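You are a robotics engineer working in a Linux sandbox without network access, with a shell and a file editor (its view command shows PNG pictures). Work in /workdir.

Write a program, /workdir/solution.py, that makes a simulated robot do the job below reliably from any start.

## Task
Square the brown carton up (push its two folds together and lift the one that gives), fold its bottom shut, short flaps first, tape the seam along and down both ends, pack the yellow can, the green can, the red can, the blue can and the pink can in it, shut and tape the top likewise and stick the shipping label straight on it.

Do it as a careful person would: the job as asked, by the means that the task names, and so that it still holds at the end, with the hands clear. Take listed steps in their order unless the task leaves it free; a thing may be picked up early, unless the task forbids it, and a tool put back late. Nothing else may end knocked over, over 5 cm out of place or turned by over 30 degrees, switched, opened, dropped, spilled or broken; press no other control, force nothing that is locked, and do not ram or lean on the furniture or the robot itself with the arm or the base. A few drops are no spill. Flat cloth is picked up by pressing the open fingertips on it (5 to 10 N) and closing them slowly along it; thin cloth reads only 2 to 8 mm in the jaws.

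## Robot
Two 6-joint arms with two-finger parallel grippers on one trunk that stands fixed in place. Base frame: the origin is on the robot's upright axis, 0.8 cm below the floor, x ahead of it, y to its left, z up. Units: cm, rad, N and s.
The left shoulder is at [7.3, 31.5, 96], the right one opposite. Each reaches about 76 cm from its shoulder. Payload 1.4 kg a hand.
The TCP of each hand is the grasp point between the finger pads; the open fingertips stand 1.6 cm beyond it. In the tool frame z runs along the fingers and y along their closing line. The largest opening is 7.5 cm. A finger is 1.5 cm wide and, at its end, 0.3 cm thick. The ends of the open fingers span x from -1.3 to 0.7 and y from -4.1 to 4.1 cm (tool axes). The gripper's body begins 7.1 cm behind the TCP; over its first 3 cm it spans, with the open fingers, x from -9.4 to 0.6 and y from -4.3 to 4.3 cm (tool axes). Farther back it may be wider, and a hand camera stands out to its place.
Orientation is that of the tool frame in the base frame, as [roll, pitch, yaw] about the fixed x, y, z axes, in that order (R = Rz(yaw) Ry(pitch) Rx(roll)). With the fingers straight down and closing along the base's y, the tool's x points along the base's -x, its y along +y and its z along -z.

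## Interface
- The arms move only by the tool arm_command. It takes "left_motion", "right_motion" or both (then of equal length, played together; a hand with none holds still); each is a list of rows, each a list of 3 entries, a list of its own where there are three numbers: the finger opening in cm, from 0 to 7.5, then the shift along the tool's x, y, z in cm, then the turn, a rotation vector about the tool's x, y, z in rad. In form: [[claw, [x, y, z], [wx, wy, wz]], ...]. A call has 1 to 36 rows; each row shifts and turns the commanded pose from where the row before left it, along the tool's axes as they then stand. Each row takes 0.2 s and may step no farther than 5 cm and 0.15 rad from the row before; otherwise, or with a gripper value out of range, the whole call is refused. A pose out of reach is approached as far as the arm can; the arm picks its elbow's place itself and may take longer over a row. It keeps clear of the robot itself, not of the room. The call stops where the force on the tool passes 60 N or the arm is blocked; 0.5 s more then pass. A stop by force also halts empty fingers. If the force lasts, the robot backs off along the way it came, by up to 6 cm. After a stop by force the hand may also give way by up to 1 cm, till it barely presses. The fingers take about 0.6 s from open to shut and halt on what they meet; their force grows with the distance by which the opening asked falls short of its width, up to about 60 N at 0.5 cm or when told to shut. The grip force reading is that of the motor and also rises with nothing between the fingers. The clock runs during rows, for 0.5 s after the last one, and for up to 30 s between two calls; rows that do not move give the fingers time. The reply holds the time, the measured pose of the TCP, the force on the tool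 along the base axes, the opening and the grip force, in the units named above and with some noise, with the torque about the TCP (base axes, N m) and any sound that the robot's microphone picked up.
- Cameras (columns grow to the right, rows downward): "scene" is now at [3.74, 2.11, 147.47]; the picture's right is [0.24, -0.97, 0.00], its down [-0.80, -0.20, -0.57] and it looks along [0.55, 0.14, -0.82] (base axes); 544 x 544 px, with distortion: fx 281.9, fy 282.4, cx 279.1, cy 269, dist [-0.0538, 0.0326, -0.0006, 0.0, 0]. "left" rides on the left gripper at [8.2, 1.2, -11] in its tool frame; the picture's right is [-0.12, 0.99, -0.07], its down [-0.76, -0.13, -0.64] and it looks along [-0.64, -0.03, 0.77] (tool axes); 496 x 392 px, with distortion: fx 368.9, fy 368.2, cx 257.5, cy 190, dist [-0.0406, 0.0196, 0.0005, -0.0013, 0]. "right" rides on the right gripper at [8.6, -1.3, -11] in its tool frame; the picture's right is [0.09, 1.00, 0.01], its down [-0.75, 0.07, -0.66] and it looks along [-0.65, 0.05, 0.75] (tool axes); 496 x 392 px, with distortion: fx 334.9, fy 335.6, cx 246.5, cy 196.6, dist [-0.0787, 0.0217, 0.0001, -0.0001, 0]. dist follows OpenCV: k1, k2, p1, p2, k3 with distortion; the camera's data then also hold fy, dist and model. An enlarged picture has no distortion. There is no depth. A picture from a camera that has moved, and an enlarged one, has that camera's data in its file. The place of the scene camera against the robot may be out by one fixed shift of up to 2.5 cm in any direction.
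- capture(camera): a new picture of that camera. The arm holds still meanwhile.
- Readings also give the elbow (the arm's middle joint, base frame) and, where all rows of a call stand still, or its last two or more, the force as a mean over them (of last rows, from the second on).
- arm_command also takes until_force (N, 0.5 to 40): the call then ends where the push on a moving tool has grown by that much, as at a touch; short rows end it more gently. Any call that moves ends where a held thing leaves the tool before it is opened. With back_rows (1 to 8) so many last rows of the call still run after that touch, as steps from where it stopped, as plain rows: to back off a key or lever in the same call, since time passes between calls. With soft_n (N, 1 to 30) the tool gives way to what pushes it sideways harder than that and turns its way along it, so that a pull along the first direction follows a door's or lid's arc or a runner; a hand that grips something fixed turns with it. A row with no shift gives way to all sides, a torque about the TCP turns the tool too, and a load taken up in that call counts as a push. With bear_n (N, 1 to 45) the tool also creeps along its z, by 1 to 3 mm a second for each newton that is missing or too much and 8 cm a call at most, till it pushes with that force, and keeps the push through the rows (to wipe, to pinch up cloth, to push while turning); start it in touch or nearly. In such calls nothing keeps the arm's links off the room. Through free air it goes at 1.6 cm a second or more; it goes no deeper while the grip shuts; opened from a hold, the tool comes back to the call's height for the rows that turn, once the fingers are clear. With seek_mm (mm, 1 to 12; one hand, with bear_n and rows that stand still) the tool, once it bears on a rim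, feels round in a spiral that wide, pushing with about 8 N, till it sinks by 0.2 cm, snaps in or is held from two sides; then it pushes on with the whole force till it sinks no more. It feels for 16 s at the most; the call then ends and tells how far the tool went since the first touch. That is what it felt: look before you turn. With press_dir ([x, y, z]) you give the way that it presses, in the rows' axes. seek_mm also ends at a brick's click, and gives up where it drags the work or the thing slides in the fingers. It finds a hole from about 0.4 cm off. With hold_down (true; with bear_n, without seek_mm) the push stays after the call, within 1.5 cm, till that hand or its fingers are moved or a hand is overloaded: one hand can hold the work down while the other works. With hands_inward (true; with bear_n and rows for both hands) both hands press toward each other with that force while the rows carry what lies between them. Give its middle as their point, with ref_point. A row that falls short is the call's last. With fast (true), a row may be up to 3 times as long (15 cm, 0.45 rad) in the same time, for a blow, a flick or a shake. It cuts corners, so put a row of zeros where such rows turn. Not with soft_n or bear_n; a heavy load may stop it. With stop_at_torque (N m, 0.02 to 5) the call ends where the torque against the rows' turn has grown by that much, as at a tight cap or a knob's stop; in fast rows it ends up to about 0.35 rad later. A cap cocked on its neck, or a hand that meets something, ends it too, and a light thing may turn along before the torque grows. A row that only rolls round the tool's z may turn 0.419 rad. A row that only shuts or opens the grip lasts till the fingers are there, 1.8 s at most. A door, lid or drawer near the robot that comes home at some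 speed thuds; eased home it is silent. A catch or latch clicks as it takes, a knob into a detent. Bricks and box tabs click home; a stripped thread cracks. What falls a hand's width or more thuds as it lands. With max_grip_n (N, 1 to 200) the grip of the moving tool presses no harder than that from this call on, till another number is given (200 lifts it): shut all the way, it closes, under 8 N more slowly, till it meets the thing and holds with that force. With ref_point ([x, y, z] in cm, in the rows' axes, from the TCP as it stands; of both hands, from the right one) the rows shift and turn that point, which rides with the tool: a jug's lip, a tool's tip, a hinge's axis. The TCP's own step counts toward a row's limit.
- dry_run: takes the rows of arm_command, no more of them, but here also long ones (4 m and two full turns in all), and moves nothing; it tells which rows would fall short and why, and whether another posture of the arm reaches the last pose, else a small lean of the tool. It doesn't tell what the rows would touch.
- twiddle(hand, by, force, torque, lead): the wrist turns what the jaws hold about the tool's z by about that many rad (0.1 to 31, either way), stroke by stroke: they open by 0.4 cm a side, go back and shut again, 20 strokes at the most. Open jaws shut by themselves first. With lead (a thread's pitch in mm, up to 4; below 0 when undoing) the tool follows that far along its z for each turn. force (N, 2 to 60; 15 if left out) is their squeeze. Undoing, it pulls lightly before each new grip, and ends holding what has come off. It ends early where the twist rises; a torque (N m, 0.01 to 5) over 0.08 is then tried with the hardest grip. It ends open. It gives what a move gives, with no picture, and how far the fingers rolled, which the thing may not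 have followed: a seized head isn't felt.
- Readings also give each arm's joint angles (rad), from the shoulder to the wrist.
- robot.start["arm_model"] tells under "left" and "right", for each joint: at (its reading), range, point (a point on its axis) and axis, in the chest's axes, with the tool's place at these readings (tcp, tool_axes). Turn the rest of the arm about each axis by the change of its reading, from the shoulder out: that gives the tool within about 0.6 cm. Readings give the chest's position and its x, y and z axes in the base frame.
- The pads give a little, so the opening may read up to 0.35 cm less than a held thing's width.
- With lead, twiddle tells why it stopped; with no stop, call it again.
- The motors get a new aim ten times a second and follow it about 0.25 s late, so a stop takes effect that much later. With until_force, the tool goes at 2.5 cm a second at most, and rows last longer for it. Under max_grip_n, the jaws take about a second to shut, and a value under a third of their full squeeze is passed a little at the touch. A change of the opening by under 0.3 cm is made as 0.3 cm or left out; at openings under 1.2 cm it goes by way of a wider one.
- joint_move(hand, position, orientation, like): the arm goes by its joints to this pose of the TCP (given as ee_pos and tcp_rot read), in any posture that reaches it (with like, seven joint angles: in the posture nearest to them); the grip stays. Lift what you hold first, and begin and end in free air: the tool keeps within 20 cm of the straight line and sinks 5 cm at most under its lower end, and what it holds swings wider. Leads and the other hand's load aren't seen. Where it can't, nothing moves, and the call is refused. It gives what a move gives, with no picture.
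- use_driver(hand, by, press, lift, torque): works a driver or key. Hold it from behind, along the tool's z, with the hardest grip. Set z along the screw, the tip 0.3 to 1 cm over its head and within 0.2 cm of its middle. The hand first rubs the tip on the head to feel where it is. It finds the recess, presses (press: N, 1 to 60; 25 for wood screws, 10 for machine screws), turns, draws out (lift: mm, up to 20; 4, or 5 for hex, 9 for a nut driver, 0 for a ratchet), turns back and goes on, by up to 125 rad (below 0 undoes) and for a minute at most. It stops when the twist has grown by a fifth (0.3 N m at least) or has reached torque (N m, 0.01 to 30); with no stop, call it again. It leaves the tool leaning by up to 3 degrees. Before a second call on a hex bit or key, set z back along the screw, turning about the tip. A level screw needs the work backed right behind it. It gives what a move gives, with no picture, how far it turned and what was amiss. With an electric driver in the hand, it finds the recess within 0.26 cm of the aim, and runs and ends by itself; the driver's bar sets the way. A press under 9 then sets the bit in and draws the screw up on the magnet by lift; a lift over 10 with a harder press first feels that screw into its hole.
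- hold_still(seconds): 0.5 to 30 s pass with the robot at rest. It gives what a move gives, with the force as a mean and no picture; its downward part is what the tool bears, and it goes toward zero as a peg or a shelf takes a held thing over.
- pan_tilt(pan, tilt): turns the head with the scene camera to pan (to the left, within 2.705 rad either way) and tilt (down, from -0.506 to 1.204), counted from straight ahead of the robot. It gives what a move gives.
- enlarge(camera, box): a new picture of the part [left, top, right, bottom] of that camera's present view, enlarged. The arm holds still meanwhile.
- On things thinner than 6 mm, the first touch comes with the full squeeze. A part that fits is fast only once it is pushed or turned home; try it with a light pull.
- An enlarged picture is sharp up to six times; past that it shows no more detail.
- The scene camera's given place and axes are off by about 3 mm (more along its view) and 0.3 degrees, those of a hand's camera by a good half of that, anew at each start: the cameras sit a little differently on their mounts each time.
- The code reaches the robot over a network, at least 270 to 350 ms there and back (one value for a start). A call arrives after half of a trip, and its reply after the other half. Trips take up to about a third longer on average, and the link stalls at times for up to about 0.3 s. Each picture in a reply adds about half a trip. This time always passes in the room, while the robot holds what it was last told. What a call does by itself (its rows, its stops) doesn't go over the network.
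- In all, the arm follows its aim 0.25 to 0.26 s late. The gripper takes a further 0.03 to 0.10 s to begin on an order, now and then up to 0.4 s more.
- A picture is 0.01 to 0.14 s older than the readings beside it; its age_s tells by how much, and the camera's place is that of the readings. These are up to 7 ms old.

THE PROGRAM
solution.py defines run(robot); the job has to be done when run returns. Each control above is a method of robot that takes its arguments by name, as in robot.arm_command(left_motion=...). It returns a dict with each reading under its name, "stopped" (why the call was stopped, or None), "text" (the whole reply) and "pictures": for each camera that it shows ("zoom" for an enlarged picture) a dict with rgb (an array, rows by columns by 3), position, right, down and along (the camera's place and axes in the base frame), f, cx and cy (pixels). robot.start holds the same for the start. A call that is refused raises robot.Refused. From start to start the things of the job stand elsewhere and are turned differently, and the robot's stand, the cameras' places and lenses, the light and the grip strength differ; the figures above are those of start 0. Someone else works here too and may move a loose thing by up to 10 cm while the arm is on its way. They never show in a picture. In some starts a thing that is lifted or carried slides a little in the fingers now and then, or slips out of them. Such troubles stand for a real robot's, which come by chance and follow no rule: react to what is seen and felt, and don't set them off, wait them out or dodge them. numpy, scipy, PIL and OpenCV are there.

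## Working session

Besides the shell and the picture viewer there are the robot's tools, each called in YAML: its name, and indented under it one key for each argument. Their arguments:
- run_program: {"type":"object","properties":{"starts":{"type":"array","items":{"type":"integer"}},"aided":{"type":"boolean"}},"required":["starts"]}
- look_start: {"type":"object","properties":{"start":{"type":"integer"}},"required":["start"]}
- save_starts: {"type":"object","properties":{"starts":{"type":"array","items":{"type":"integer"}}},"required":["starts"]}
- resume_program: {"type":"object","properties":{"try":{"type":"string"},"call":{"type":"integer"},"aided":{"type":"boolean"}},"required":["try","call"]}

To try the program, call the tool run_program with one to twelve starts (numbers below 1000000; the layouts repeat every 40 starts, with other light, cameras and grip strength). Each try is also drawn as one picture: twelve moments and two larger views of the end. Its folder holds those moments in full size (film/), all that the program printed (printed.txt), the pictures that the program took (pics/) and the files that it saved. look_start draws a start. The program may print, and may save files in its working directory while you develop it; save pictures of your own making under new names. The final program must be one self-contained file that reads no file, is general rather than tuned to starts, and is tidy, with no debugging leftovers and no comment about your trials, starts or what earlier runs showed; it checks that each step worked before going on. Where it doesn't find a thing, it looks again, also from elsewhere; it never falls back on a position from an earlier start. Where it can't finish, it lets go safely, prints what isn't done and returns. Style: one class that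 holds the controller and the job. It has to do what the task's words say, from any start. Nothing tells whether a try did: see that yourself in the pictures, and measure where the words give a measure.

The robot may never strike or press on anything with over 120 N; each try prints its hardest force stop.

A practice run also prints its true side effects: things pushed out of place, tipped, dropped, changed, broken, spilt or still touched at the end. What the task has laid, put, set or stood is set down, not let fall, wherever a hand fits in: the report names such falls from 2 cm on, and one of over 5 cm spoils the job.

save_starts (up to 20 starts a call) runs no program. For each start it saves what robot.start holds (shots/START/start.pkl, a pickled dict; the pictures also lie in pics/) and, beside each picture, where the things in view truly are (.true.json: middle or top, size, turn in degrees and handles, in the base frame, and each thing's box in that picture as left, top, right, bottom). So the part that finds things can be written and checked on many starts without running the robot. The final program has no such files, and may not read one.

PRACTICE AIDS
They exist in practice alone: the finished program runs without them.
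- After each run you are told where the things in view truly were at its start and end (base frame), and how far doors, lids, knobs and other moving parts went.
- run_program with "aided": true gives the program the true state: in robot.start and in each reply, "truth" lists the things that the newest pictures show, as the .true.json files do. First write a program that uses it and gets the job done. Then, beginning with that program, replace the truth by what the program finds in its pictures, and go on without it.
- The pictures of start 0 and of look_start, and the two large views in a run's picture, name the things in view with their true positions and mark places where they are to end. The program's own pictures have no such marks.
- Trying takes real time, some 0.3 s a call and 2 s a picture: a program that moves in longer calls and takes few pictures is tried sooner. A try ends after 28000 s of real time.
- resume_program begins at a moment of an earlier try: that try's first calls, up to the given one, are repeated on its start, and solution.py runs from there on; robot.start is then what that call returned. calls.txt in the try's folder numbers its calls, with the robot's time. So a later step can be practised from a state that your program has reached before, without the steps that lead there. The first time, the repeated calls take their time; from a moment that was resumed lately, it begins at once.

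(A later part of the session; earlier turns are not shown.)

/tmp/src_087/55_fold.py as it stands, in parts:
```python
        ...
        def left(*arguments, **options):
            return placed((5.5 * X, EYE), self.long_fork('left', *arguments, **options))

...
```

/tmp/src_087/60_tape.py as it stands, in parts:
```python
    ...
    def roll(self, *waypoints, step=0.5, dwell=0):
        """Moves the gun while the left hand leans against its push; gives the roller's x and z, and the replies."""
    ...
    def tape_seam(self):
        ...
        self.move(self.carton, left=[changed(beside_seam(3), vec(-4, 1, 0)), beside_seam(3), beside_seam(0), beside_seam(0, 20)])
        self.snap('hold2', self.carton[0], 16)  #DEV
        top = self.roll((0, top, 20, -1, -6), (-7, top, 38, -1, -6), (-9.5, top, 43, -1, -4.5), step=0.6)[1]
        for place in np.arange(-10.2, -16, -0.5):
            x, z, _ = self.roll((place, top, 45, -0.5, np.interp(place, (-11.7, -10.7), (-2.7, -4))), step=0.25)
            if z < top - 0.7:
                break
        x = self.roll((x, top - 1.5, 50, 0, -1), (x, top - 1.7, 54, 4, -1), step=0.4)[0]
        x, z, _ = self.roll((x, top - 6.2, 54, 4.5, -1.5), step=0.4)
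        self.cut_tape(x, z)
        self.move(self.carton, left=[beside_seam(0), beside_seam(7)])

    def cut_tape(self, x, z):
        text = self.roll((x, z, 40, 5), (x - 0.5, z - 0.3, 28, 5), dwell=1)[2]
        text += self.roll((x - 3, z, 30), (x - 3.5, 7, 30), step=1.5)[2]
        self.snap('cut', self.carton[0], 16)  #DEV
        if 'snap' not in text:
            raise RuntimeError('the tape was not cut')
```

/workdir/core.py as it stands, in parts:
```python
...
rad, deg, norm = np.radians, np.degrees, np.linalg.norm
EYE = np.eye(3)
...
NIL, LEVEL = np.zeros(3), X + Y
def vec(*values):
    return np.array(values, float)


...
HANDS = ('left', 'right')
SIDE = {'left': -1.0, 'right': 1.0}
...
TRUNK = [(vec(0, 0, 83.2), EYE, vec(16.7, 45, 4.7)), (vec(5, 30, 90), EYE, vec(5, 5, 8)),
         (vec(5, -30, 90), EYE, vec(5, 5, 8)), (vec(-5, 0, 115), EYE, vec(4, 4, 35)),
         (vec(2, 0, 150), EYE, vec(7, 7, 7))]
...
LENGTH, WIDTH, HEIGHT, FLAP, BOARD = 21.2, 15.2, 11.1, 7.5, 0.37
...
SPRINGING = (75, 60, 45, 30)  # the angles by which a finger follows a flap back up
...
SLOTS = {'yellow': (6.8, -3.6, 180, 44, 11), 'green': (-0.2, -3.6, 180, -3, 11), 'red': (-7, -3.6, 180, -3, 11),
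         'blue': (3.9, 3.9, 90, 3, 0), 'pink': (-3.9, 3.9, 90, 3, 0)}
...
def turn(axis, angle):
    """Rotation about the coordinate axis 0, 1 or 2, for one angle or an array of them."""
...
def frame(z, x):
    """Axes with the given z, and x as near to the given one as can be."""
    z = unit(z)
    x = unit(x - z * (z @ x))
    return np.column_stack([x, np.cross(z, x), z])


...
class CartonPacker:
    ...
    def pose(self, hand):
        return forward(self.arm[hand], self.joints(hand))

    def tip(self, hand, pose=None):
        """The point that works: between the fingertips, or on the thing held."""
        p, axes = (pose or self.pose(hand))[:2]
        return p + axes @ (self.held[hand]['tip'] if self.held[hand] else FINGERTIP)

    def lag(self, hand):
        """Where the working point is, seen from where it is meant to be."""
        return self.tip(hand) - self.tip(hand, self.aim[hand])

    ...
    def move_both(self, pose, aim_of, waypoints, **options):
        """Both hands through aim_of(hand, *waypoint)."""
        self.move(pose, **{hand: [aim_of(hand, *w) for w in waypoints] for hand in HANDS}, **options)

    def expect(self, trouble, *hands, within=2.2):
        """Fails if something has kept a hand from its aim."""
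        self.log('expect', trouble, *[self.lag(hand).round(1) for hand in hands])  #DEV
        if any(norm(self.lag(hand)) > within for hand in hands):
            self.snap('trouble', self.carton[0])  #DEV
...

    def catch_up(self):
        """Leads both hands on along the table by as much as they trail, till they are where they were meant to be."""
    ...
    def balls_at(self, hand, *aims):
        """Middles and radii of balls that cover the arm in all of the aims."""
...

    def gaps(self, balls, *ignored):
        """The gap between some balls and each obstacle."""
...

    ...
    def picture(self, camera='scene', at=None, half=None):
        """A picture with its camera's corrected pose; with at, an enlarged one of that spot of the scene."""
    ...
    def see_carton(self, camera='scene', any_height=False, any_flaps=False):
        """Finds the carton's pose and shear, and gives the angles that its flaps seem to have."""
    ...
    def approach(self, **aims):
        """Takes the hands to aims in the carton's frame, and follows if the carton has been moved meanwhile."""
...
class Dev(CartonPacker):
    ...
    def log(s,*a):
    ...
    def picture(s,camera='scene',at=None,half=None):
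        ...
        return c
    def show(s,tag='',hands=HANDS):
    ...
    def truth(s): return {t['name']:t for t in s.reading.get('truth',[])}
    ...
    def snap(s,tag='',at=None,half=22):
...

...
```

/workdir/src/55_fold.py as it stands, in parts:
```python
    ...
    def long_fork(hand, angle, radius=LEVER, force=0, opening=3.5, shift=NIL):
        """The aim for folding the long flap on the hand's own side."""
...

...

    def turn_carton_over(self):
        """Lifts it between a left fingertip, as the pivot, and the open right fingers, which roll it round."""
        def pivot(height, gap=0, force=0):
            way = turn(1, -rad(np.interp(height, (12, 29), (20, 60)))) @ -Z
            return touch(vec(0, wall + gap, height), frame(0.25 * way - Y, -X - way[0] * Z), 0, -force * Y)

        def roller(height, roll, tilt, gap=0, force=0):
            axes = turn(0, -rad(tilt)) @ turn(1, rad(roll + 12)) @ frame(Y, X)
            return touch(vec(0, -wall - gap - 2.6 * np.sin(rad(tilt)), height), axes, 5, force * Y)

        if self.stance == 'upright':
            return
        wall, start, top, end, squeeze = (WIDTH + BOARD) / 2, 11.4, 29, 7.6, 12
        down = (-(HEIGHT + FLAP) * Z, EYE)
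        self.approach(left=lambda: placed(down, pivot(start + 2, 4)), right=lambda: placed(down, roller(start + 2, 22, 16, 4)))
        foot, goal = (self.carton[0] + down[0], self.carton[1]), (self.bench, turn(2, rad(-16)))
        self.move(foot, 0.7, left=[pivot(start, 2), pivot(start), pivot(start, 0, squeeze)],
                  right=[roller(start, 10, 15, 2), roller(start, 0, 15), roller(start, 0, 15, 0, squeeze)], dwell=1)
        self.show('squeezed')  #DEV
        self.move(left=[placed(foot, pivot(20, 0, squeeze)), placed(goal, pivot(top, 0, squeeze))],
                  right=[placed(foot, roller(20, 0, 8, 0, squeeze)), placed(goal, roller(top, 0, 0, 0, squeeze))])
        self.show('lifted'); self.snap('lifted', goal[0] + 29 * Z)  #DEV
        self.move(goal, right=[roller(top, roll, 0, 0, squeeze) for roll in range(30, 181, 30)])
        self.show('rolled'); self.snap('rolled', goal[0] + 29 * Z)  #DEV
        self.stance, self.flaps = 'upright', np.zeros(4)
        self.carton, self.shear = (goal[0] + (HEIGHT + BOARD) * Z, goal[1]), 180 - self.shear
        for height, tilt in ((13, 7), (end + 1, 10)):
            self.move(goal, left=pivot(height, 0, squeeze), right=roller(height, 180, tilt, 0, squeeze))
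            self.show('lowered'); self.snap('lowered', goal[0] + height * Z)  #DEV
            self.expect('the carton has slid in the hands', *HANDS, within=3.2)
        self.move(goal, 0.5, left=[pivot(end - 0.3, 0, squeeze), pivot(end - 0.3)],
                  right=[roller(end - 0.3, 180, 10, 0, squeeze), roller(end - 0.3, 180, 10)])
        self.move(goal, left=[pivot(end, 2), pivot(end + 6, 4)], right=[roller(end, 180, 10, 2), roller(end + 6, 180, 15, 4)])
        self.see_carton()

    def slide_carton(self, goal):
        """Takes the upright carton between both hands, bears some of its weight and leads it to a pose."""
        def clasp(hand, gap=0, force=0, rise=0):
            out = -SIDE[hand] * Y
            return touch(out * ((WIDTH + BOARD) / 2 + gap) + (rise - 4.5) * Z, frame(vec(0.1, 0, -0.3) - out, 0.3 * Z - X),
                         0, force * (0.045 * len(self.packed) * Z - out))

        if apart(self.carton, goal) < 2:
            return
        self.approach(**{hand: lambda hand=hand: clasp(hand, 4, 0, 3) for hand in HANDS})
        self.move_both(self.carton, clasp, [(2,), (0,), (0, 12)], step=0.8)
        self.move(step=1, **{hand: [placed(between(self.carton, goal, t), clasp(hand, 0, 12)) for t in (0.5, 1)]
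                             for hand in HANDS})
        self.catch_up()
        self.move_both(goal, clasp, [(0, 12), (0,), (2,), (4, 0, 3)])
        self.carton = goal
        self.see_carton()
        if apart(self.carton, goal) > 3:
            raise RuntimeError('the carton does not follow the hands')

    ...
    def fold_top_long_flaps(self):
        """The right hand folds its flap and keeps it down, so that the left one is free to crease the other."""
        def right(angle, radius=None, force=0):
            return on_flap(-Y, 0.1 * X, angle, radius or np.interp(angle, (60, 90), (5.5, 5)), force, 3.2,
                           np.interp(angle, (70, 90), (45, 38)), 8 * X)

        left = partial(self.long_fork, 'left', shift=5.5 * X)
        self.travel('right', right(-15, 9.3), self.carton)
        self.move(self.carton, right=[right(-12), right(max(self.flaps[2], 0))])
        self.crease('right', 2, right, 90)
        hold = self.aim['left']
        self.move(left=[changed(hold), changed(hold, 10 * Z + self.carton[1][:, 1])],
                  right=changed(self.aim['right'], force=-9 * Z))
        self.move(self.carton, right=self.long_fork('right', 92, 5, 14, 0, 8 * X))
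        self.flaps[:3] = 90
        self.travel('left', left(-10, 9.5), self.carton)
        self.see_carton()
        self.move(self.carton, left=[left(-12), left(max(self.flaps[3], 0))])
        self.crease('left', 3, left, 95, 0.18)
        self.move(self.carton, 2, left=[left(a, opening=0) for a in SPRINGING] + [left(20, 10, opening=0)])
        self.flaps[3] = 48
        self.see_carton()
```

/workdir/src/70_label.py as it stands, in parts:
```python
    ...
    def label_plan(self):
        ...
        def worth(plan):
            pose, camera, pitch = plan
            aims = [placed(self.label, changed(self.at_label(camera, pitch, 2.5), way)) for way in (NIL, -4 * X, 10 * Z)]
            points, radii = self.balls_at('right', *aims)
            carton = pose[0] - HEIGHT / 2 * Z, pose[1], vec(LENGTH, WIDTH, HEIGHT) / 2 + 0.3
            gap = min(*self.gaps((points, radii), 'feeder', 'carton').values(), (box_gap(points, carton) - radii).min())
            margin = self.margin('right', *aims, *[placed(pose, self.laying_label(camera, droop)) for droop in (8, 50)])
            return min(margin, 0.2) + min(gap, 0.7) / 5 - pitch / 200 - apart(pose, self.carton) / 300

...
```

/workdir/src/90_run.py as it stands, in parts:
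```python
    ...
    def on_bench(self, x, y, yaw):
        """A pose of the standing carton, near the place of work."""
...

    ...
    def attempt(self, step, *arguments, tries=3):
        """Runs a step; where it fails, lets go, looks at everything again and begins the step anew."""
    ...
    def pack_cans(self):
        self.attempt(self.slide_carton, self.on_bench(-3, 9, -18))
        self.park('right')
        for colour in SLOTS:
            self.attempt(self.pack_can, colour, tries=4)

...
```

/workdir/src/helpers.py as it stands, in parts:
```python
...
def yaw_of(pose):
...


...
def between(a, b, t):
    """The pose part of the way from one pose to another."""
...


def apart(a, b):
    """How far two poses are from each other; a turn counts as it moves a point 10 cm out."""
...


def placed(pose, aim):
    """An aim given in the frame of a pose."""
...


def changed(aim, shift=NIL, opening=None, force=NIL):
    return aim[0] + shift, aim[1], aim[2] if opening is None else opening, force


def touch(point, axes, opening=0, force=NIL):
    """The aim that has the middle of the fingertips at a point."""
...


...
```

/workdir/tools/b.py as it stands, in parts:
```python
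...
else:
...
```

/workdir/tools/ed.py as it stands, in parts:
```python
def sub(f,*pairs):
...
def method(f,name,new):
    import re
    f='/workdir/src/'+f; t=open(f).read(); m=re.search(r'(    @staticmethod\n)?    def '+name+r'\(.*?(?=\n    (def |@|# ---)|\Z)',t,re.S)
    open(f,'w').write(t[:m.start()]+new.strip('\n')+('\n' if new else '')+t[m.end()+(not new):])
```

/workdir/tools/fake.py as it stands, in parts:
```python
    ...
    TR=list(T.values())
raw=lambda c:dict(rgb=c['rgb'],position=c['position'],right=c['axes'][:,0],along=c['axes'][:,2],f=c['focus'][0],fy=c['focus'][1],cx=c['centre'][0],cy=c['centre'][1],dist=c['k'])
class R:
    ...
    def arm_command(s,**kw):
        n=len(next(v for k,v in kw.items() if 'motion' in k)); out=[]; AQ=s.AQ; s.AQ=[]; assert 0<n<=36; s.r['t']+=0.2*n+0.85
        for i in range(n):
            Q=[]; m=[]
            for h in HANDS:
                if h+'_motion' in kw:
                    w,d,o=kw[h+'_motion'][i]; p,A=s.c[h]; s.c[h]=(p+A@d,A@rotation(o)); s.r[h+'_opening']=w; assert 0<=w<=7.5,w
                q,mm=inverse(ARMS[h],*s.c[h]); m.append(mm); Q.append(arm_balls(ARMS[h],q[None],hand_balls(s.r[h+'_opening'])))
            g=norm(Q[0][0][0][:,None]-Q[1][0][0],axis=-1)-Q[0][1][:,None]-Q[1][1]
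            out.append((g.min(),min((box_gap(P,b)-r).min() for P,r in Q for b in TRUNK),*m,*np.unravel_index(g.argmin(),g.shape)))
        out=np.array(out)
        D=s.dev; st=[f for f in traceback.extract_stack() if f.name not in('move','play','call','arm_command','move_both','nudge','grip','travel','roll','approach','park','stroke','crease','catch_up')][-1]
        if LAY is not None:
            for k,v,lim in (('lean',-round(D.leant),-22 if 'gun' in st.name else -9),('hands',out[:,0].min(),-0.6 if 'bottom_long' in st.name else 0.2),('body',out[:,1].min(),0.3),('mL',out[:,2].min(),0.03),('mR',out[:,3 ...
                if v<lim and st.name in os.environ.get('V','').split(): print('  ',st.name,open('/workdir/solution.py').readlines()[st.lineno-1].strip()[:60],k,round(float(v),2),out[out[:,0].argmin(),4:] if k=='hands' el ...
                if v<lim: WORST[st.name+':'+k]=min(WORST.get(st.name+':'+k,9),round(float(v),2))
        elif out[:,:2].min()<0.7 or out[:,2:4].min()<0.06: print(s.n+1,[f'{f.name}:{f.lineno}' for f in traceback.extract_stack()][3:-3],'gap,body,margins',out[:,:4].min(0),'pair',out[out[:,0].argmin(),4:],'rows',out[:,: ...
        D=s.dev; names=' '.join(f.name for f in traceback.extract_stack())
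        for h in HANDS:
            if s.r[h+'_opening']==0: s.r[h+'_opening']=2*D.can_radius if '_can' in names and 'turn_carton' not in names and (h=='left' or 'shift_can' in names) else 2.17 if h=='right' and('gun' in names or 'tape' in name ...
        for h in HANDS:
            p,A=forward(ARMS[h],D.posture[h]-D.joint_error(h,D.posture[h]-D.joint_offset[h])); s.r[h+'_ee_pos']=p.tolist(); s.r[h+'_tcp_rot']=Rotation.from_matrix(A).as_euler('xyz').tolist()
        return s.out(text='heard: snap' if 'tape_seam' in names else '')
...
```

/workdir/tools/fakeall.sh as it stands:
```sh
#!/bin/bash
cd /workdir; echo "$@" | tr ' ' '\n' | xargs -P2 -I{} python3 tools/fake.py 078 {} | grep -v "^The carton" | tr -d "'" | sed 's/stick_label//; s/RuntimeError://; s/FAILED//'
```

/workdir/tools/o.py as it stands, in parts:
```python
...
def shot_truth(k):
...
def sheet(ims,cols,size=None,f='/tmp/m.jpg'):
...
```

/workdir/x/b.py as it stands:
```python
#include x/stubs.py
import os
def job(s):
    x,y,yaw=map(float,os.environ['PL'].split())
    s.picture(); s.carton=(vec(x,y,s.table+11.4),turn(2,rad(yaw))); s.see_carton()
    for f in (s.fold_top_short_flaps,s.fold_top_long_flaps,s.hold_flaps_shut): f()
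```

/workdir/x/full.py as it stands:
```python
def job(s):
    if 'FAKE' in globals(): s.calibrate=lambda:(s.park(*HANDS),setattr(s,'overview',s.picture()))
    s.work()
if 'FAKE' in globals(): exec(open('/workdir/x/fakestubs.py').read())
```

```bash
cd /workdir; cat tools/ed.py | head -12; sed -i "s#f='/workdir/src/'+f; t=open#f='/workdir/src/'+f.split('/')[-1]; t=open#" tools/ed.py; python3 - <<'E'
import sys; sys.path.insert(0,'tools'); from ed import *
f='src/55_fold.py'
method(f,'slide_carton','''    def clasp(self, pose, hand, gap=0, force=0, rise=0):
        """The aim with shut fingers against a long wall of the packed carton, bearing some of its weight."""
        out, lean = -SIDE[hand] * Y, vec(0.1 + 0.3 * SIDE[hand] * yaw_of(pose), 0, -0.34)
        return placed(pose, touch(out * ((WIDTH + BOARD) / 2 + gap) + (rise - 3.5) * Z, frame(lean - out, 0.3 * Z - X),
                                  0, force * (0.22 * Z - out)))

    def slide_carton(self, goal):
        """Takes the packed carton between both hands and leads it to a pose."""
        def move(pose, *waypoints):
            self.move_both((NIL, EYE), partial(self.clasp, pose), waypoints, step=1)

        if apart(self.carton, goal) < 2:
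            return
        self.approach(**{hand: lambda hand=hand: placed(undone(self.carton), self.clasp(self.carton, hand, 3, 0, 3))
                         for hand in HANDS})
        move(self.carton, (1.7,), (0,), (0, 12))
        self.move(step=1, **{hand: [self.clasp(between(self.carton, goal, t), hand, 0, 12) for t in (0.3, 0.6, 1)]
                             for hand in HANDS})
        self.catch_up()
        move(goal, (0, 12), (0,), (1,), (2.5, 0, 4))
        self.carton = goal
        self.see_carton()
        if apart(self.carton, goal) > 3:
            raise RuntimeError('the carton does not follow the hands')
''')
sub(f,'''        self.move(self.carton, 2, left=[left(a, opening=0) for a in SPRINGING] + [left(20, 10, opening=0)])
        self.flaps[3] = 48
        self.see_carton()
''','''        self.move(self.carton, 2, left=[left(a, opening=0) for a in SPRINGING] + [left(20, 10, opening=0)],
                  right=[self.long_fork('right', a, 5, 0, 0, 8 * X) for a in (92, *SPRINGING)])
        self.flaps[2:] = 48
        if self.see_carton()[2:].min() < 30:
            raise RuntimeError('the long flaps are not creased')
''')
sub('src/helpers.py','''def changed(aim''','''def undone(pose):
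    """The base frame as seen from a pose."""
    return -pose[0] @ pose[1], pose[1].T


def changed(aim''')
sub('src/70_label.py','''            margin = self.margin('right', *aims, *[''','''            if pose is not self.carton:
                gap = min(gap, *self.gaps(self.balls_at('right', self.clasp(pose, 'right', 1)), 'carton').values())
            margin = self.margin('right', *aims, *[''')
sub('src/60_tape.py','''        x, z, _ = self.roll((x, top - 6.2, 54, 4.5, -1.5), step=0.4)
        self.cut_tape(x, z)
''','''        self.cut_tape(*self.roll((x, top - 6.2, 54, 4.5, -1.5), step=0.4))
''','def cut_tape(self, x, z):\n        text = ','def cut_tape(self, x, z, text):\n        text += ')
sub('src/90_run.py','self.attempt(self.slide_carton, self.on_bench(-3, 9, -18))','self.attempt(self.turn_carton, self.on_bench(-3, 9, -18))')
E
cat > x/t2.py <<'E'
def job(s):
        self=s; K=[0.4]; OP=3
        def pivot(height, gap=0, force=0):
            way = turn(1, -rad(np.interp(height, (12, 29), (20, 60)))) @ -Z
            return touch(vec(0, wall + gap, height), frame(K[0] * way - Y, -X - way[0] * Z), 0, -force * Y)
        def roller(height, roll, tilt, gap=0, force=0):
            axes = turn(0, -rad(tilt)) @ turn(1, rad(roll + 12)) @ frame(Y, X)
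            return touch(vec(0, -wall - gap - (OP/2+.1) * np.sin(rad(tilt)), height), axes, OP, force * Y)
        def look(tag):
            s.picture('scene',s.tip('left')-7*Y,25); b=s.truth().get('brown carton'); s.log('LOOK',tag,b['yaw'],b['tilt'],'dz',round(b['centre'][2]-s.tip('right')[2],1),s.lag('left').round(1),s.lag('right').round(1))
        wall, start, top, end, squeeze = (WIDTH + BOARD) / 2, 11.4, 29, 7.6, 11
        down = (-(HEIGHT + FLAP) * Z, EYE)
        self.approach(left=lambda: placed(down, pivot(start + 2, 4)), right=lambda: placed(down, roller(start + 2, 22, 16, 4)))
        foot, goal = (self.carton[0] + down[0], self.carton[1]), (self.bench, turn(2, rad(-16)))
        self.move(foot, 0.7, left=[pivot(start, 2), pivot(start), pivot(start, 0, squeeze)],
                  right=[roller(start, 10, 15, 2), roller(start, 0, 15), roller(start, 0, 15, 0, squeeze)], dwell=1); look('sq')
        self.move(left=[placed(foot, pivot(20, 0, squeeze))],right=[placed(foot, roller(20, 0, 8, 0, squeeze))]); look('20')
        self.move(goal,left=pivot(top, 0, squeeze),right=roller(top, 0, 0, 0, squeeze)); look('top')
        self.move(goal, right=[roller(top, roll, 0, 0, squeeze) for roll in range(30, 181, 30)]); look('rolled')
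        for k,tilt in ((.25,10),(.4,5),(.25,20),(.4,10),(.4,15),(.4,20),(.5,25)):
            K[0]=k; self.move(goal, left=pivot(13, 0, squeeze), right=roller(13, 180, tilt, 0, squeeze)); look(f'down {k} {tilt}')
            if s.lag('left')[2]>1: break
            K[0]=.25; self.move(goal, left=pivot(27, 0, squeeze), right=roller(27, 180, 0, 0, squeeze)); look('   up')
E
python3 tools/b.py x/t2.py 089_start83 281
```

```text
def sub(f,*pairs):
    f='/workdir/'+(f if '/' in f else 'src/'+f); t=open(f).read()
    for a,b in zip(pairs[::2],pairs[1::2]):
        assert a in t,(f,a); t=t.replace(a,b)
    open(f,'w').write(t)
def method(f,name,new):
    import re
    f='/workdir/src/'+f; t=open(f).read(); m=re.search(r'(    @staticmethod\n)?    def '+name+r'\(.*?(?=\n    (def |@|# ---)|\Z)',t,re.S)
    open(f,'w').write(t[:m.start()]+new.strip('\n')+('\n' if new else '')+t[m.end()+(not new):])
```

resume_program:
  try: "089_start83"
  call: 281
  aided: true

```text
start 83: the program ran to its end; ended at 649 s after 39 calls; force stops 0; side effects: order box is still touched; order box back is still touched; picture: runs/094_start83/film.png
truly, at the start (base frame, cm): brown carton middle [39.9, 15.5, 74.3], turned -94.0 degrees; yellow can middle [30.1, 47.1, 78.6], turned 27.0 degrees; brown carton inside top [34.9, 15.8, 82.0], turned -94.0 degrees; green can middle [57.2, 35.0, 78.6], turned -155.0 degrees; red can middle [44.7, 58.0, 78.6], turned 126.0 degrees; blue can middle [54.5, 47.5, 78.6], turned -72.0 degrees; pink can middle [40.9, 37.7, 78.6], turned -18.0 degrees; shipping label middle [64.4, -17.0, 81.6], turned -91.0 degrees; red tape gun middle [46.1, -28.9, 77.0], turned -121.0 degrees; brown carton right top flap middle [47.7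, -3.1, 74.6], turned to -0.0 degrees (shut 90.0, open 0.0); label feeder middle [67.0, -17.0, 77.9], turned -91.0 degrees; brown carton back wall middle [38.9, 0.5, 75.2], turned to 178.0 degrees (shut 90.0, open 0.0); brown carton back top flap middle [48.3, -0.1, 75.2], turned to 0.0 degrees (shut 90.0, open 0.0); brown carton back bottom flap middle [29.6, 1.1, 75.2], turned to 0.0 degrees (shut 90.0, open 0.0)
truly, at the end (base frame, cm): brown carton middle [39.1, -7.4, 98.1], turned 163.0 degrees; yellow can middle [30.1, 47.1, 78.6], turned 27.0 degrees; brown carton inside top [43.4, -0.8, 93.5], turned 163.0 degrees; green can middle [42.7, 48.6, 78.6], turned 166.0 degrees; blue can middle [54.5, 47.5, 78.6], turned -72.0 degrees; pink can middle [40.9, 37.7, 78.6], turned -18.0 degrees; shipping label middle [64.4, -17.0, 81.6], turned -91.0 degrees; brown carton back wall middle [43.2, 7.4, 97.6], turned to 92.6 degrees (shut 90.0, open 0.0); brown carton back top flap middle [39.4, 8.8, 106.0], turned to -0.5 degrees (shut 90.0, open 0.0); brown carton front top flap middle [35.3, -6.0, 106.5], turned to 1.4 degrees (shut 90.0, open 0.0); brown carton front bottom flap middle [42.5, -4.6, 93.0], turned to 90.2 degrees (shut 90.0, open 0.0); brown carton back bottom flap middle [44.3, 3.0, 92.6], turned to 90.3 degrees (shut 90.0, open 0.0); brown carton left bottom flap middle [49.0, -2.7, 96.3], turned to 93.8 degrees (shut 90.0, open 0.0); brown carton left wall middle [50.4, -2.9, 102.4], turned to 87.4 degrees (shut 90.0, open 0.0); brown carton right bottom flap middle [37.4, 1.3, 90.2], turned to 90.6 degrees (shut 90.0, open 0.0); brown carton left top flap middle [46.8, -1.6, 110.5], turned to -0.7 degrees (shut 90.0, open 0.0)
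truly, parts that move: brown carton right top flap turns from 90 (shut) to 0 (open) degrees: -0 at the start, -0 to 1 on the way, 1 at the end; brown carton back wall turns from 90 (shut) to 0 (open) degrees: 178 at the start, 92.6 to 178 on the way, 92.6 at the end; brown carton back top flap turns from 90 (shut) to 0 (open) degrees: 0 at the start, -0.8 to 0 on the way, -0.5 at the end; brown carton back bottom flap turns from 90 (shut) to 0 (open) degrees: 0 at the start, 0 to 90.4 on the way, 90.3 at the end; brown carton left bottom flap turns from 90 (shut) to 0 (open) degrees: 94.3 at the start, 93.8 to 94.3 on the way, 93.8 at the end; brown carton front bottom flap turns from 90 (shut) to 0 (open) degrees: 90.4 at the start, 90.2 to 90.4 on the way, 90.2 at the end; brown carton left wall turns from 90 (shut) to 0 (open) degrees: 87.4 at the start, 87.4 to 87.4 on the way, 87.4 at the end; brown carton front top flap turns from 90 (shut) to 0 (open) degrees: 1.9 at the start, 1.4 to 1.9 on the way, 1.4 at the end
```

```bash
cd /workdir; grep -E "LOOK|TEXT|FAIL" runs/094_start83/log.txt | cut -c1-200
```

```text
[286] LOOK sq -16.0 90 dz 1.5 [-0.2 -0.1 -0.1] [-0.   0.1  0.2]
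[288] LOOK 20 -16.0 97 dz 1.6 [-0.5 -0.4 -1.1] [-0.2  0.4  0.9]
[290] LOOK top -16.0 90 dz 1.5 [-0.4 -0.3 -0.5] [-0.1  0.  -0.2]
[292] LOOK rolled 169.0 91 dz -1.6 [-0.5 -0.2 -0.4] [ 0.  -0.  -0.7]
[294] LOOK down 0.25 10 168.0 98 dz -1.5 [-0.2 -0.3 -0.7] [-0.2  0.2  0.4]
[296] LOOK    up 165.0 91 dz -1.7 [-0.3 -0.3 -0.1] [-0.5  0.3 -0.7]
[298] LOOK down 0.4 5 166.0 95 dz -1.6 [-0.  -0.3 -0.2] [-0.4  0.3  0.1]
[300] LOOK    up 164.0 91 dz -1.7 [-0.2 -0.3 -0.1] [-0.5  0.2 -0.6]
[302] LOOK down 0.25 20 165.0 100 dz -2.2 [-0.3 -0.1 -1. ] [-0.3  0.6  1. ]
[304] LOOK    up 163.0 91 dz -2.6 [-0.3 -0.4 -0.8] [-0.1  0.1 -0.4]
[306] LOOK down 0.4 10 164.0 96 dz -2.5 [-0.3 -0.3 -0.8] [-0.1  0.2  0.5]
[308] LOOK    up 162.0 91 dz -2.6 [-0.3 -0.3 -0.5] [-0.2  0.2 -0.2]
[310] LOOK down 0.4 15 164.0 98 dz -2.5 [-0.4 -0.2 -1. ] [-0.   0.2  0.8]
[312] LOOK    up 162.0 91 dz -2.5 [-0.2 -0.3 -0.5] [-0.   0.1 -0.4]
[314] LOOK down 0.4 20 167.0 99 dz -2.5 [-0.2 -0.2 -1. ] [0.  0.4 1. ]
[316] LOOK    up 162.0 91 dz -2.6 [ 0.1 -0.4 -0.3] [ 0.   0.1 -0.3]
[318] LOOK down 0.5 25 168.0 101 dz -2.0 [-0.3 -0.1 -0.7] [-0.1  0.5  1.3]
[320] LOOK    up 163.0 91 dz -2.6 [-0.2 -0.3 -0.6] [ 0.2  0.1 -0.6]
```

```bash
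cd /workdir; python3 - <<'E'
import sys; sys.path.insert(0,'tools'); from ed import *
f='src/55_fold.py'
method(f,'turn_carton_over','''    def turn_carton_over(self):
        """Lifts it between a left fingertip, as the pivot, and the open right fingers, which roll it round."""
        def hold(hand, height, roll, tilt, force=11, gap=0):
            wall = (WIDTH + BOARD) / 2 + gap
            if hand == 'left':
                way = turn(1, -rad(np.interp(height, (12, 29), (20, 60)))) @ -Z
                return touch(vec(0, wall, height), frame(0.4 * way - Y, -X - way[0] * Z), 0, -force * Y)
            axes = turn(0, -rad(tilt)) @ turn(1, rad(roll + 12)) @ frame(Y, X)
            return touch(vec(0, -wall - 1.7 * np.sin(rad(tilt)), height), axes, 3.2, force * Y)

        def room(pose):
            arms = [self.balls_at(hand, *[placed(pose, hold(hand, *w)) for w in landing]) for hand in HANDS]
            return min(1, *[gap for balls in arms for gap in self.gaps(balls, 'carton').values()])

        if self.stance == 'upright':
            return
        start, top, end, down = 11.4, 29, 7.3, (-(HEIGHT + FLAP) * Z, EYE)
        landing = [(end, 180, 16), (end, 180, 16, 0), (end + 0.5, 180, 18, 0, 1.5), (end + 6, 180, 20, 0, 4)]
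        self.approach(**{hand: lambda hand=hand: placed(down, hold(hand, start + 2, 22, 18, 0, 4)) for hand in HANDS})
        foot = (self.carton[0] + down[0], self.carton[1])
        goal = max(((self.bench + vec(x, y, 0), turn(2, rad(-16))) for x in (0, 2) for y in (0, 3, -2, 6)), key=room)
        self.move_both(foot, hold, [(start, 10, 15, 0, 2), (start, 0, 15, 0), (start, 0, 15)], step=0.7, dwell=1)
        self.show('squeezed')  #DEV
        self.move_both(foot, hold, [(20, 0, 8)])
        self.move_both(goal, hold, [(top, roll, 0) for roll in range(0, 181, 30)])
        self.show('rolled'); self.snap('rolled', goal[0] + 29 * Z)  #DEV
        self.stance, self.flaps = 'upright', np.zeros(4)
        self.carton, self.shear = (goal[0] + (HEIGHT + BOARD) * Z, goal[1]), 180 - self.shear
        self.move_both(goal, hold, [(13, 180, 8)])
        self.expect('the carton has slid in the hands', *HANDS)
        self.move_both(goal, hold, landing, step=0.7)
        self.see_carton()
''')
sub('tools/fake.py',"raw=lambda","TRUNK=[(vec(0, 0, 81.5), EYE, vec(16.2, 45, 3))]+TRUNK[1:]\nraw=lambda","else 0.2),('body'","else 0),('body'","0.03),('mR',out[:,3].min(),0.03)","0.015),('mR',out[:,3].min(),0.015)","-22 if 'gun' in st.name else -9","-24 if 'gun' in st.name else -9")
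E
python3 tools/b.py x/full.py; tools/fakeall.sh $(seq 0 39) | grep -v "{} \[\]" | cut -c1-300
```

```text
0 {:lean: -15.0} [] stick_label  t 833.45
1 {:lean: -15.0} [] stick_label  t 785.8
2 {slide_flat_carton:lean: -21.0, slide_flat_carton:body: -0.29, slide_flat_carton:gun handle: -1.02, open_carton:gun handle: -1.92, squeeze:gun handle: -0.76} []   t 849.1
4 {:lean: -13.0} [] stick_label  t 772.05
5 {:lean: -13.0} [] stick_label  t 769.5
6 {:lean: -15.0} [] stick_label  t 805.4
7 {:lean: -13.0} [] stick_label  t 809.2
8 {:lean: -15.0} [] stick_label  t 777.8
9 {:lean: -13.0} [] stick_label  t 805.0
10 {open_carton:lean: -23.0} []   t 798.95
11 {:lean: -13.0} [] stick_label  t 797.7
12 {:lean: -14.0} [] stick_label  t 748.3
13 {:lean: -14.0} [] stick_label  t 758.75
14 {take_can:body: 0.1, :lean: -15.0} [] stick_label  t 789.65
15 {:lean: -15.0} [] stick_label  t 795.7
16 {:lean: -15.0} [] stick_label  t 838.2
18 {:lean: -13.0} [] stick_label  t 771.15
19 {take_can:body: -1.05, :lean: -14.0} [] stick_label  t 791.3
20 {open_carton:feeder: -0.35, :lean: -13.0} [] stick_label  t 824.5
23 {:lean: -15.0} [] stick_label  t 782.35
22 {stand_carton_up:body: 0.28, :lean: -13.0} [] stick_label  t 773.9
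24 {:lean: -15.0} [] stick_label  t 768.35
25 {:lean: -13.0} [] stick_label  t 786.0
26 {:lean: -14.0} [] stick_label  t 809.25
Trying again: the right arm finds no free way.
Trying again: the left arm does not reach.
Trying again: the left arm does not reach.
Stopped: the left arm does not reach. Not done: folding the top shut, taping the top, putting the tape gun back, sticking the label on.
27 {let_go:pink: -0.67, let_go:lean: -23.0} [[274] TROUBLE the right arm finds no free way, [314] TROUBLE the left arm does not reach] shut_top  t 629.65
28 {:lean: -13.0} [] stick_label  t 775.35
29 {:lean: -14.0} [] stick_label  t 807.85
30 {:lean: -13.0} [] stick_label  t 809.0
31 {:lean: -13.0} [] stick_label  t 754.1
33 {:lean: -14.0} [] stick_label  t 757.75
35 {:lean: -14.0} [] stick_label  t 780.3
36 {:lean: -13.0} [] stick_label  t 798.5
37 {:lean: -15.0} [] stick_label  t 792.5
38 {:lean: -15.0} [] stick_label  t 771.15
39 {:lean: -15.0} [] stick_label  t 778.15
```

```bash
cd /workdir; V="stick_label take_can open_carton" tools/fakeall.sh 19 10 | cut -c1-170 | uniq | head -30; for k in 2 10 27; do grep -E "see |place|room" /tmp/fk$k/log.txt | sed 's/  */ /g' | awk '!s[$3 $4]++ || /place|room/' | cut -c1-140| head -16; done; grep -B6 -m1 TROUBLE /tmp/fk27/log.txt | cut -c1-150; cat x/full.py | head -40; cat tools/b.py
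```

```text
   open_carton self.move(self.carton, left=[self.at_fold(left, -12, 1.5), lean -23.0 [] 10 
10 {open_carton:lean: -23.0} []   t 798.95
   take_can self.travel(hand, changed(grasp[1], grasp[1][1] @ vec(3, 0,  body -1.05 [] 17 
   take_can self.move(**{hand: [changed(aim, 4.5 * Z), aim]}) body -0.69 [] 8 
    self.travel(left, dab(3, 0, 6), place) lean -14.0 [] 21 
19 {take_can:body: -1.05, :lean: -14.0} [] stick_label  t 791.3
[18] place [40. 8. 73.5] -105.0 {'gun handle': -1.6, 'gun roll': 1.6, 'yellow': -7.6, 'green': -8.9, 'red': -2.0, 0: 2.0}
[68] room -0.62 0.0
[68] CHECKPOINT room t 124.05
[18] place [40. 10. 74.5] -75.0 {'yellow': -1.8, 'green': -2.7}
[42] room 2.0 0.0
[42] CHECKPOINT room t 51.1
[18] place [40. 8. 74.] -90.0 {'yellow': -5.6, 'green': -3.0, 'red': -3.0}
[49] room 2.16 0.0
[49] CHECKPOINT room t 65.0
[195] CHECKPOINT turn_carton  t 378.4
[204] CHECKPOINT pack_can yellow t 396.75
[218] CHECKPOINT pack_can green t 421.25
[232] CHECKPOINT pack_can red t 447.55
[246] CHECKPOINT pack_can blue t 471.25
[269] CHECKPOINT pack_can pink t 516.55
[274] TROUBLE the right arm finds no free way
def job(s):
    if 'FAKE' in globals(): s.calibrate=lambda:(s.park(*HANDS),setattr(s,'overview',s.picture()))
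    s.work()
if 'FAKE' in globals(): exec(open('/workdir/x/fakestubs.py').read())
#!/usr/bin/env python3
# b.py x/file.py [run call] -> dev build ; b.py final -> clean build.  Always writes core.py (dev classes) for offline use
import sys,base64,glob,re,os
os.chdir('/workdir'); rd=lambda f:open(f).read() if os.path.exists(f) else ''
code=''.join(rd(f) for f in sorted(glob.glob('src/[0-9]*.py')))
for k in ('CONSTANTS','HELPERS','SHAPES','INIT'): code=code.replace('#'+k+'\n',rd(f'src/{k.lower()}.py'))
open('core.py','w').write(code+rd('src/dev.py'))
if len(sys.argv)<2: sys.exit()
if sys.argv[1]=='final': code=re.sub(r'^.*#DEV\n','',code,flags=re.M)
else:
    st='STATE=None\n'
    if len(sys.argv)>2:
        d=glob.glob('runs/'+sys.argv[2]+('' if 'start' in sys.argv[2] else '*'))[0]
        import zlib
        st='import zlib\nSTATE=pickle.loads(zlib.decompress(base64.b64decode(%r)))\n'%base64.b64encode(zlib.compress(open(f'{d}/state_{sys.argv[3]}.pkl','rb').read())).decode()
    src=re.sub(r'^#include (\S+)$',lambda m:rd(m.group(1)),rd(sys.argv[1]),flags=re.M)
    code+=rd('src/dev.py')+st+src+'\nrun=guarded(job)\n'
compile(code,'s','exec'); open('solution.py','w').write(code)
```

```bash
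cd /workdir; cat x/fakestubs.py; cat > /tmp/a.py <<'E'
import sys; sys.path.insert(0,"/workdir/tools"); from o import *
for k in range(40):
    T=shot_truth(k); g=lambda n:'%3.0f,%3.0f'%tuple(T[n]['centre'][:2]) if n in T else '   -   '; y=lambda n:'%4.0f'%T[n]['yaw'] if n in T else '    '
    print('%2d'%k,'C',g('brown carton'),y('brown carton'),'|',*[g(c+' can') for c in SLOTS],'| G',g('red tape gun'),y('red tape gun'),'L',g('shipping label'),y('shipping label'))
E
python3 /tmp/a.py
```

```text
def _locate(s,name,look,shape,guess,steps,camera,turns=0):
    x=guess.copy(); s.picture()
    if camera is None:
        T=s.truth()
        if name=='carton':
            t=T['brown carton inside']; A=turn(2,rad(t['yaw'])); x[:4]=*(vec(*t['top'])+A@vec(0,4.93,-8.3)),rad(t['yaw'])
        elif name.endswith('can'): t=T[name]; x[:]=*t['centre'][:2],t['foot_top_z'][1]-.1,0,t['size'][0]/2-.1
        else: t=T['red tape gun' if 'gun' in name else 'shipping label']; x[:4]=*t['centre'],rad(t['yaw']+90*('label' in name))
    return x
Dev.locate=_locate
Dev.inside_table=lambda s,p:min(p[0]-26-(6.5 if __import__('os').environ.get('BX') else 0),62-p[1])
Dev.find_table_outline=lambda s:None
Dev.label_at=lambda s,p:None if s.held['right'] else p
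Dev.expect=lambda *a,**k:None
 0 C    -         |  71, 23  45, 26  62, 33  42, 45  61, 46 | G  47,-34  -20 L    -        
 1 C  36,  5  -75 |  45, 42  54, 37  36, 34  58, 14  21, 28 | G    -         L  56,-28 -105
 2 C    -         |  35,  9  48,  4  58,  0  59,-13  48,-28 | G    -         L  10,-61 -131
 3 C  40, 16  -94 |  30, 47  57, 35  45, 58  54, 48  41, 38 | G  46,-29 -121 L  64,-17  -91
 4 C  44,  3  -74 |  65, 25  46, 26  43, 51  44, 37  65,  2 | G    -         L  59,-33 -112
 5 C  38,  4  -36 |  59, 34  55, 26  58, 10  33, 47  41, 22 | G  31,-39  -80 L  50,-36 -124
 6 C  41,  4  -91 |  44, 34  62,  3  66, 27  65, 16  29, 25 | G    -         L  58,-34  -82
 7 C    -         |  49, 48  66, 38  67, 29  49, 57  63, 49 | G  48,-25 -114 L    -        
 8 C  40,  9  -89 |  57, 37  24, 32  33, 29  55, 23  35, 39 | G  34,-34  -88 L    -        
 9 C  41,  2  -66 |  51, 34  60, 37  47, 19  64, 12  43, 38 | G    -         L  54,-33  -92
10 C  35,  6 -106 |  48, 29  36, 23  62, 21  52, 38  39, 47 | G  29,-35  -87 L    -        
11 C  31, 10  -74 |  59,  5  59, 36  59, 20  61, -6  41, 32 | G    -         L  60,-36  -74
12 C  36,  8  -97 |  54, 36  38, 38  30, 41  40, 30  30, 30 | G  32,-36  -82 L    -        
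13 C  40, 22  -94 |  43, 52  41, 39  35, 48  50, 54  54, 45 | G  51,-30 -101 L  66,-21  -66
14 C  49,  7  -85 |  50, 37  35, 45  55, 23  22, 40  31, 26 | G  33,-34  -94 L  50,-37  -90
15 C  40, -1  -80 |  64, 27  35, 19  69,  0  55, 17  64, 14 | G    -         L  67,-41  -83
16 C  50, 19  -84 |  31, 44  48, 35  68, 46  66, 28  45, 42 | G  50,-25 -112 L  67,-25  -84
17 C  41, 15  -66 |  30, 31  63, 29  47, 51  38, 34  64, 18 | G  42,-34  -89 L  66,-20 -125
18 C  42,  1  -96 |  58, 16  30, 30  51, 28  43, 37  58, 24 | G  34,-42 -100 L  50,-46  -96
19 C  46,  2  -95 |  52, 34  39, 22  27, 20  26, 32  41, 29 | G  25,-38  -88 L  45,-38 -120
20 C  40,  7  -60 |  39, 29  46, 34  45, 48  53, 30  70, 34 | G  38,-35  -88 L  52,-25  -68
21 C  44,  0  -87 |  48, 38  38, 26  43, 18  63, 27  31, 21 | G    -         L  45,-53  -94
22 C  33, 11  -99 |  58, 12  39, 31  48, 26  34, 41  24, 38 | G    -         L  48,-31  -96
23 C  47,  5  -79 |  52, 24  43, 38  32, 33  58, 38  38, 26 | G    -         L    -        
24 C  45, -2 -108 |  52, 21  30, 31  44, 38  36, 15  29, 17 | G    -         L    -        
25 C  47,  5  -68 |  54, 25  40, 43  77, 32  44, 27  62, 39 | G    -         L  57,-40 -110
26 C    -         |  64, -8  48, 17  36, 21  63, 14  51, 29 | G    -         L  58,-34 -102
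27 C  47, -7  -67 |  37, 13  35, 26  54, 25  67,  4  69, -8 | G    -         L  58,-39 -127
28 C  48, -7  -96 |  56, 21  42, 33  64, 13  67, -3  36, 23 | G  40,-49  -92 L  56,-54  -96
29 C  42, -1  -89 |  50, 22  65, 19  39, 27  33, 15  61, 35 | G    -         L    -        
30 C  44,  2  -74 |  69,  7  46, 23  70, 40  68, 17  54, 30 | G  38,-36  -76 L  60,-32 -102
31 C  50,  7 -107 |  34, 54  45, 26  51, 36  62, 32  33, 38 | G    -         L  56,-30  -70
32 C  47,  3  -87 |  59, 30  46, 36  24, 23  37, 26  29, 32 | G  27,-36 -102 L  56,-42  -62
33 C  50, 11 -111 |  27, 45  40, 34  48, 32  58, 42  38, 45 | G    -         L  57,-28  -70
34 C  50,  3 -101 |  39, 26  32, 11  53, 22  68, 29  54, 37 | G  32,-37  -67 L  58,-45  -76
35 C  40,  9  -67 |  50, 25  48, 34  61, 34  41, 38  51, 45 | G    -         L  59,-46  -87
36 C  40,  2 -102 |  60,  1  62, 16  28, 32  44, 21  55, 25 | G  37,-44  -80 L  52,-32 -103
37 C  49, 14  -75 |  42, 32  47, 44    -     57, 36  68, 48 | G  47,-33  -64 L  62,-18  -62
38 C  43,  4  -87 |  58, 36  43, 31  31, 17  48, 19  61, 24 | G    -         L  57,-41  -87
39 C  45,  3  -66 |  33, 23  42, 20  29, 39  50, 36  60, 23 | G    -         L    -        
```

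```bash
cd /workdir; rm -f /tmp/m.jpg; cat > /tmp/a.py <<'E'
import sys; sys.path.insert(0,"/workdir/tools"); from o import *
sheet([cv2.imread(f'shots/{k}/pics/000_scene.png') for k in (2,27,0)],3)
for n,t in shot_truth(2).items(): print(n,t.get('centre'),t.get('yaw'))
E
python3 /tmp/a.py; ls -d runs/*start2 runs/*start42 runs/*start82
```

```text
yellow can [35.3, 9.0, 77.7] 56.0
brown carton inside None -131.0
green can [48.3, 4.4, 77.7] -50.0
red can [57.8, 0.1, 77.7] -101.0
blue can [59.4, -13.3, 77.7] 35.0
pink can [47.8, -27.7, 77.7] -63.0
shipping label [10.2, -61.4, 81.1] -131.0
brown carton back top flap [28.4, -36.8, 74.7] None
brown carton front top flap [38.3, -25.5, 73.8] None
brown carton left top flap [40.0, -23.0, 74.4] None
brown carton back wall [21.3, -30.6, 74.7] None
brown carton left wall [33.2, -17.1, 74.4] None
leaflet [54.5, -47.2, 86.8] -131.0
brown carton back bottom flap [14.3, -24.4, 74.7] None
brown carton front bottom flap [24.2, -13.1, 73.8] None
brown carton left bottom flap [26.5, -11.1, 74.4] None
runs/064_start2ls: cannot access 'runs/*start42': No such file or directory
ls: cannot access 'runs/*start82': No such file or directory
```

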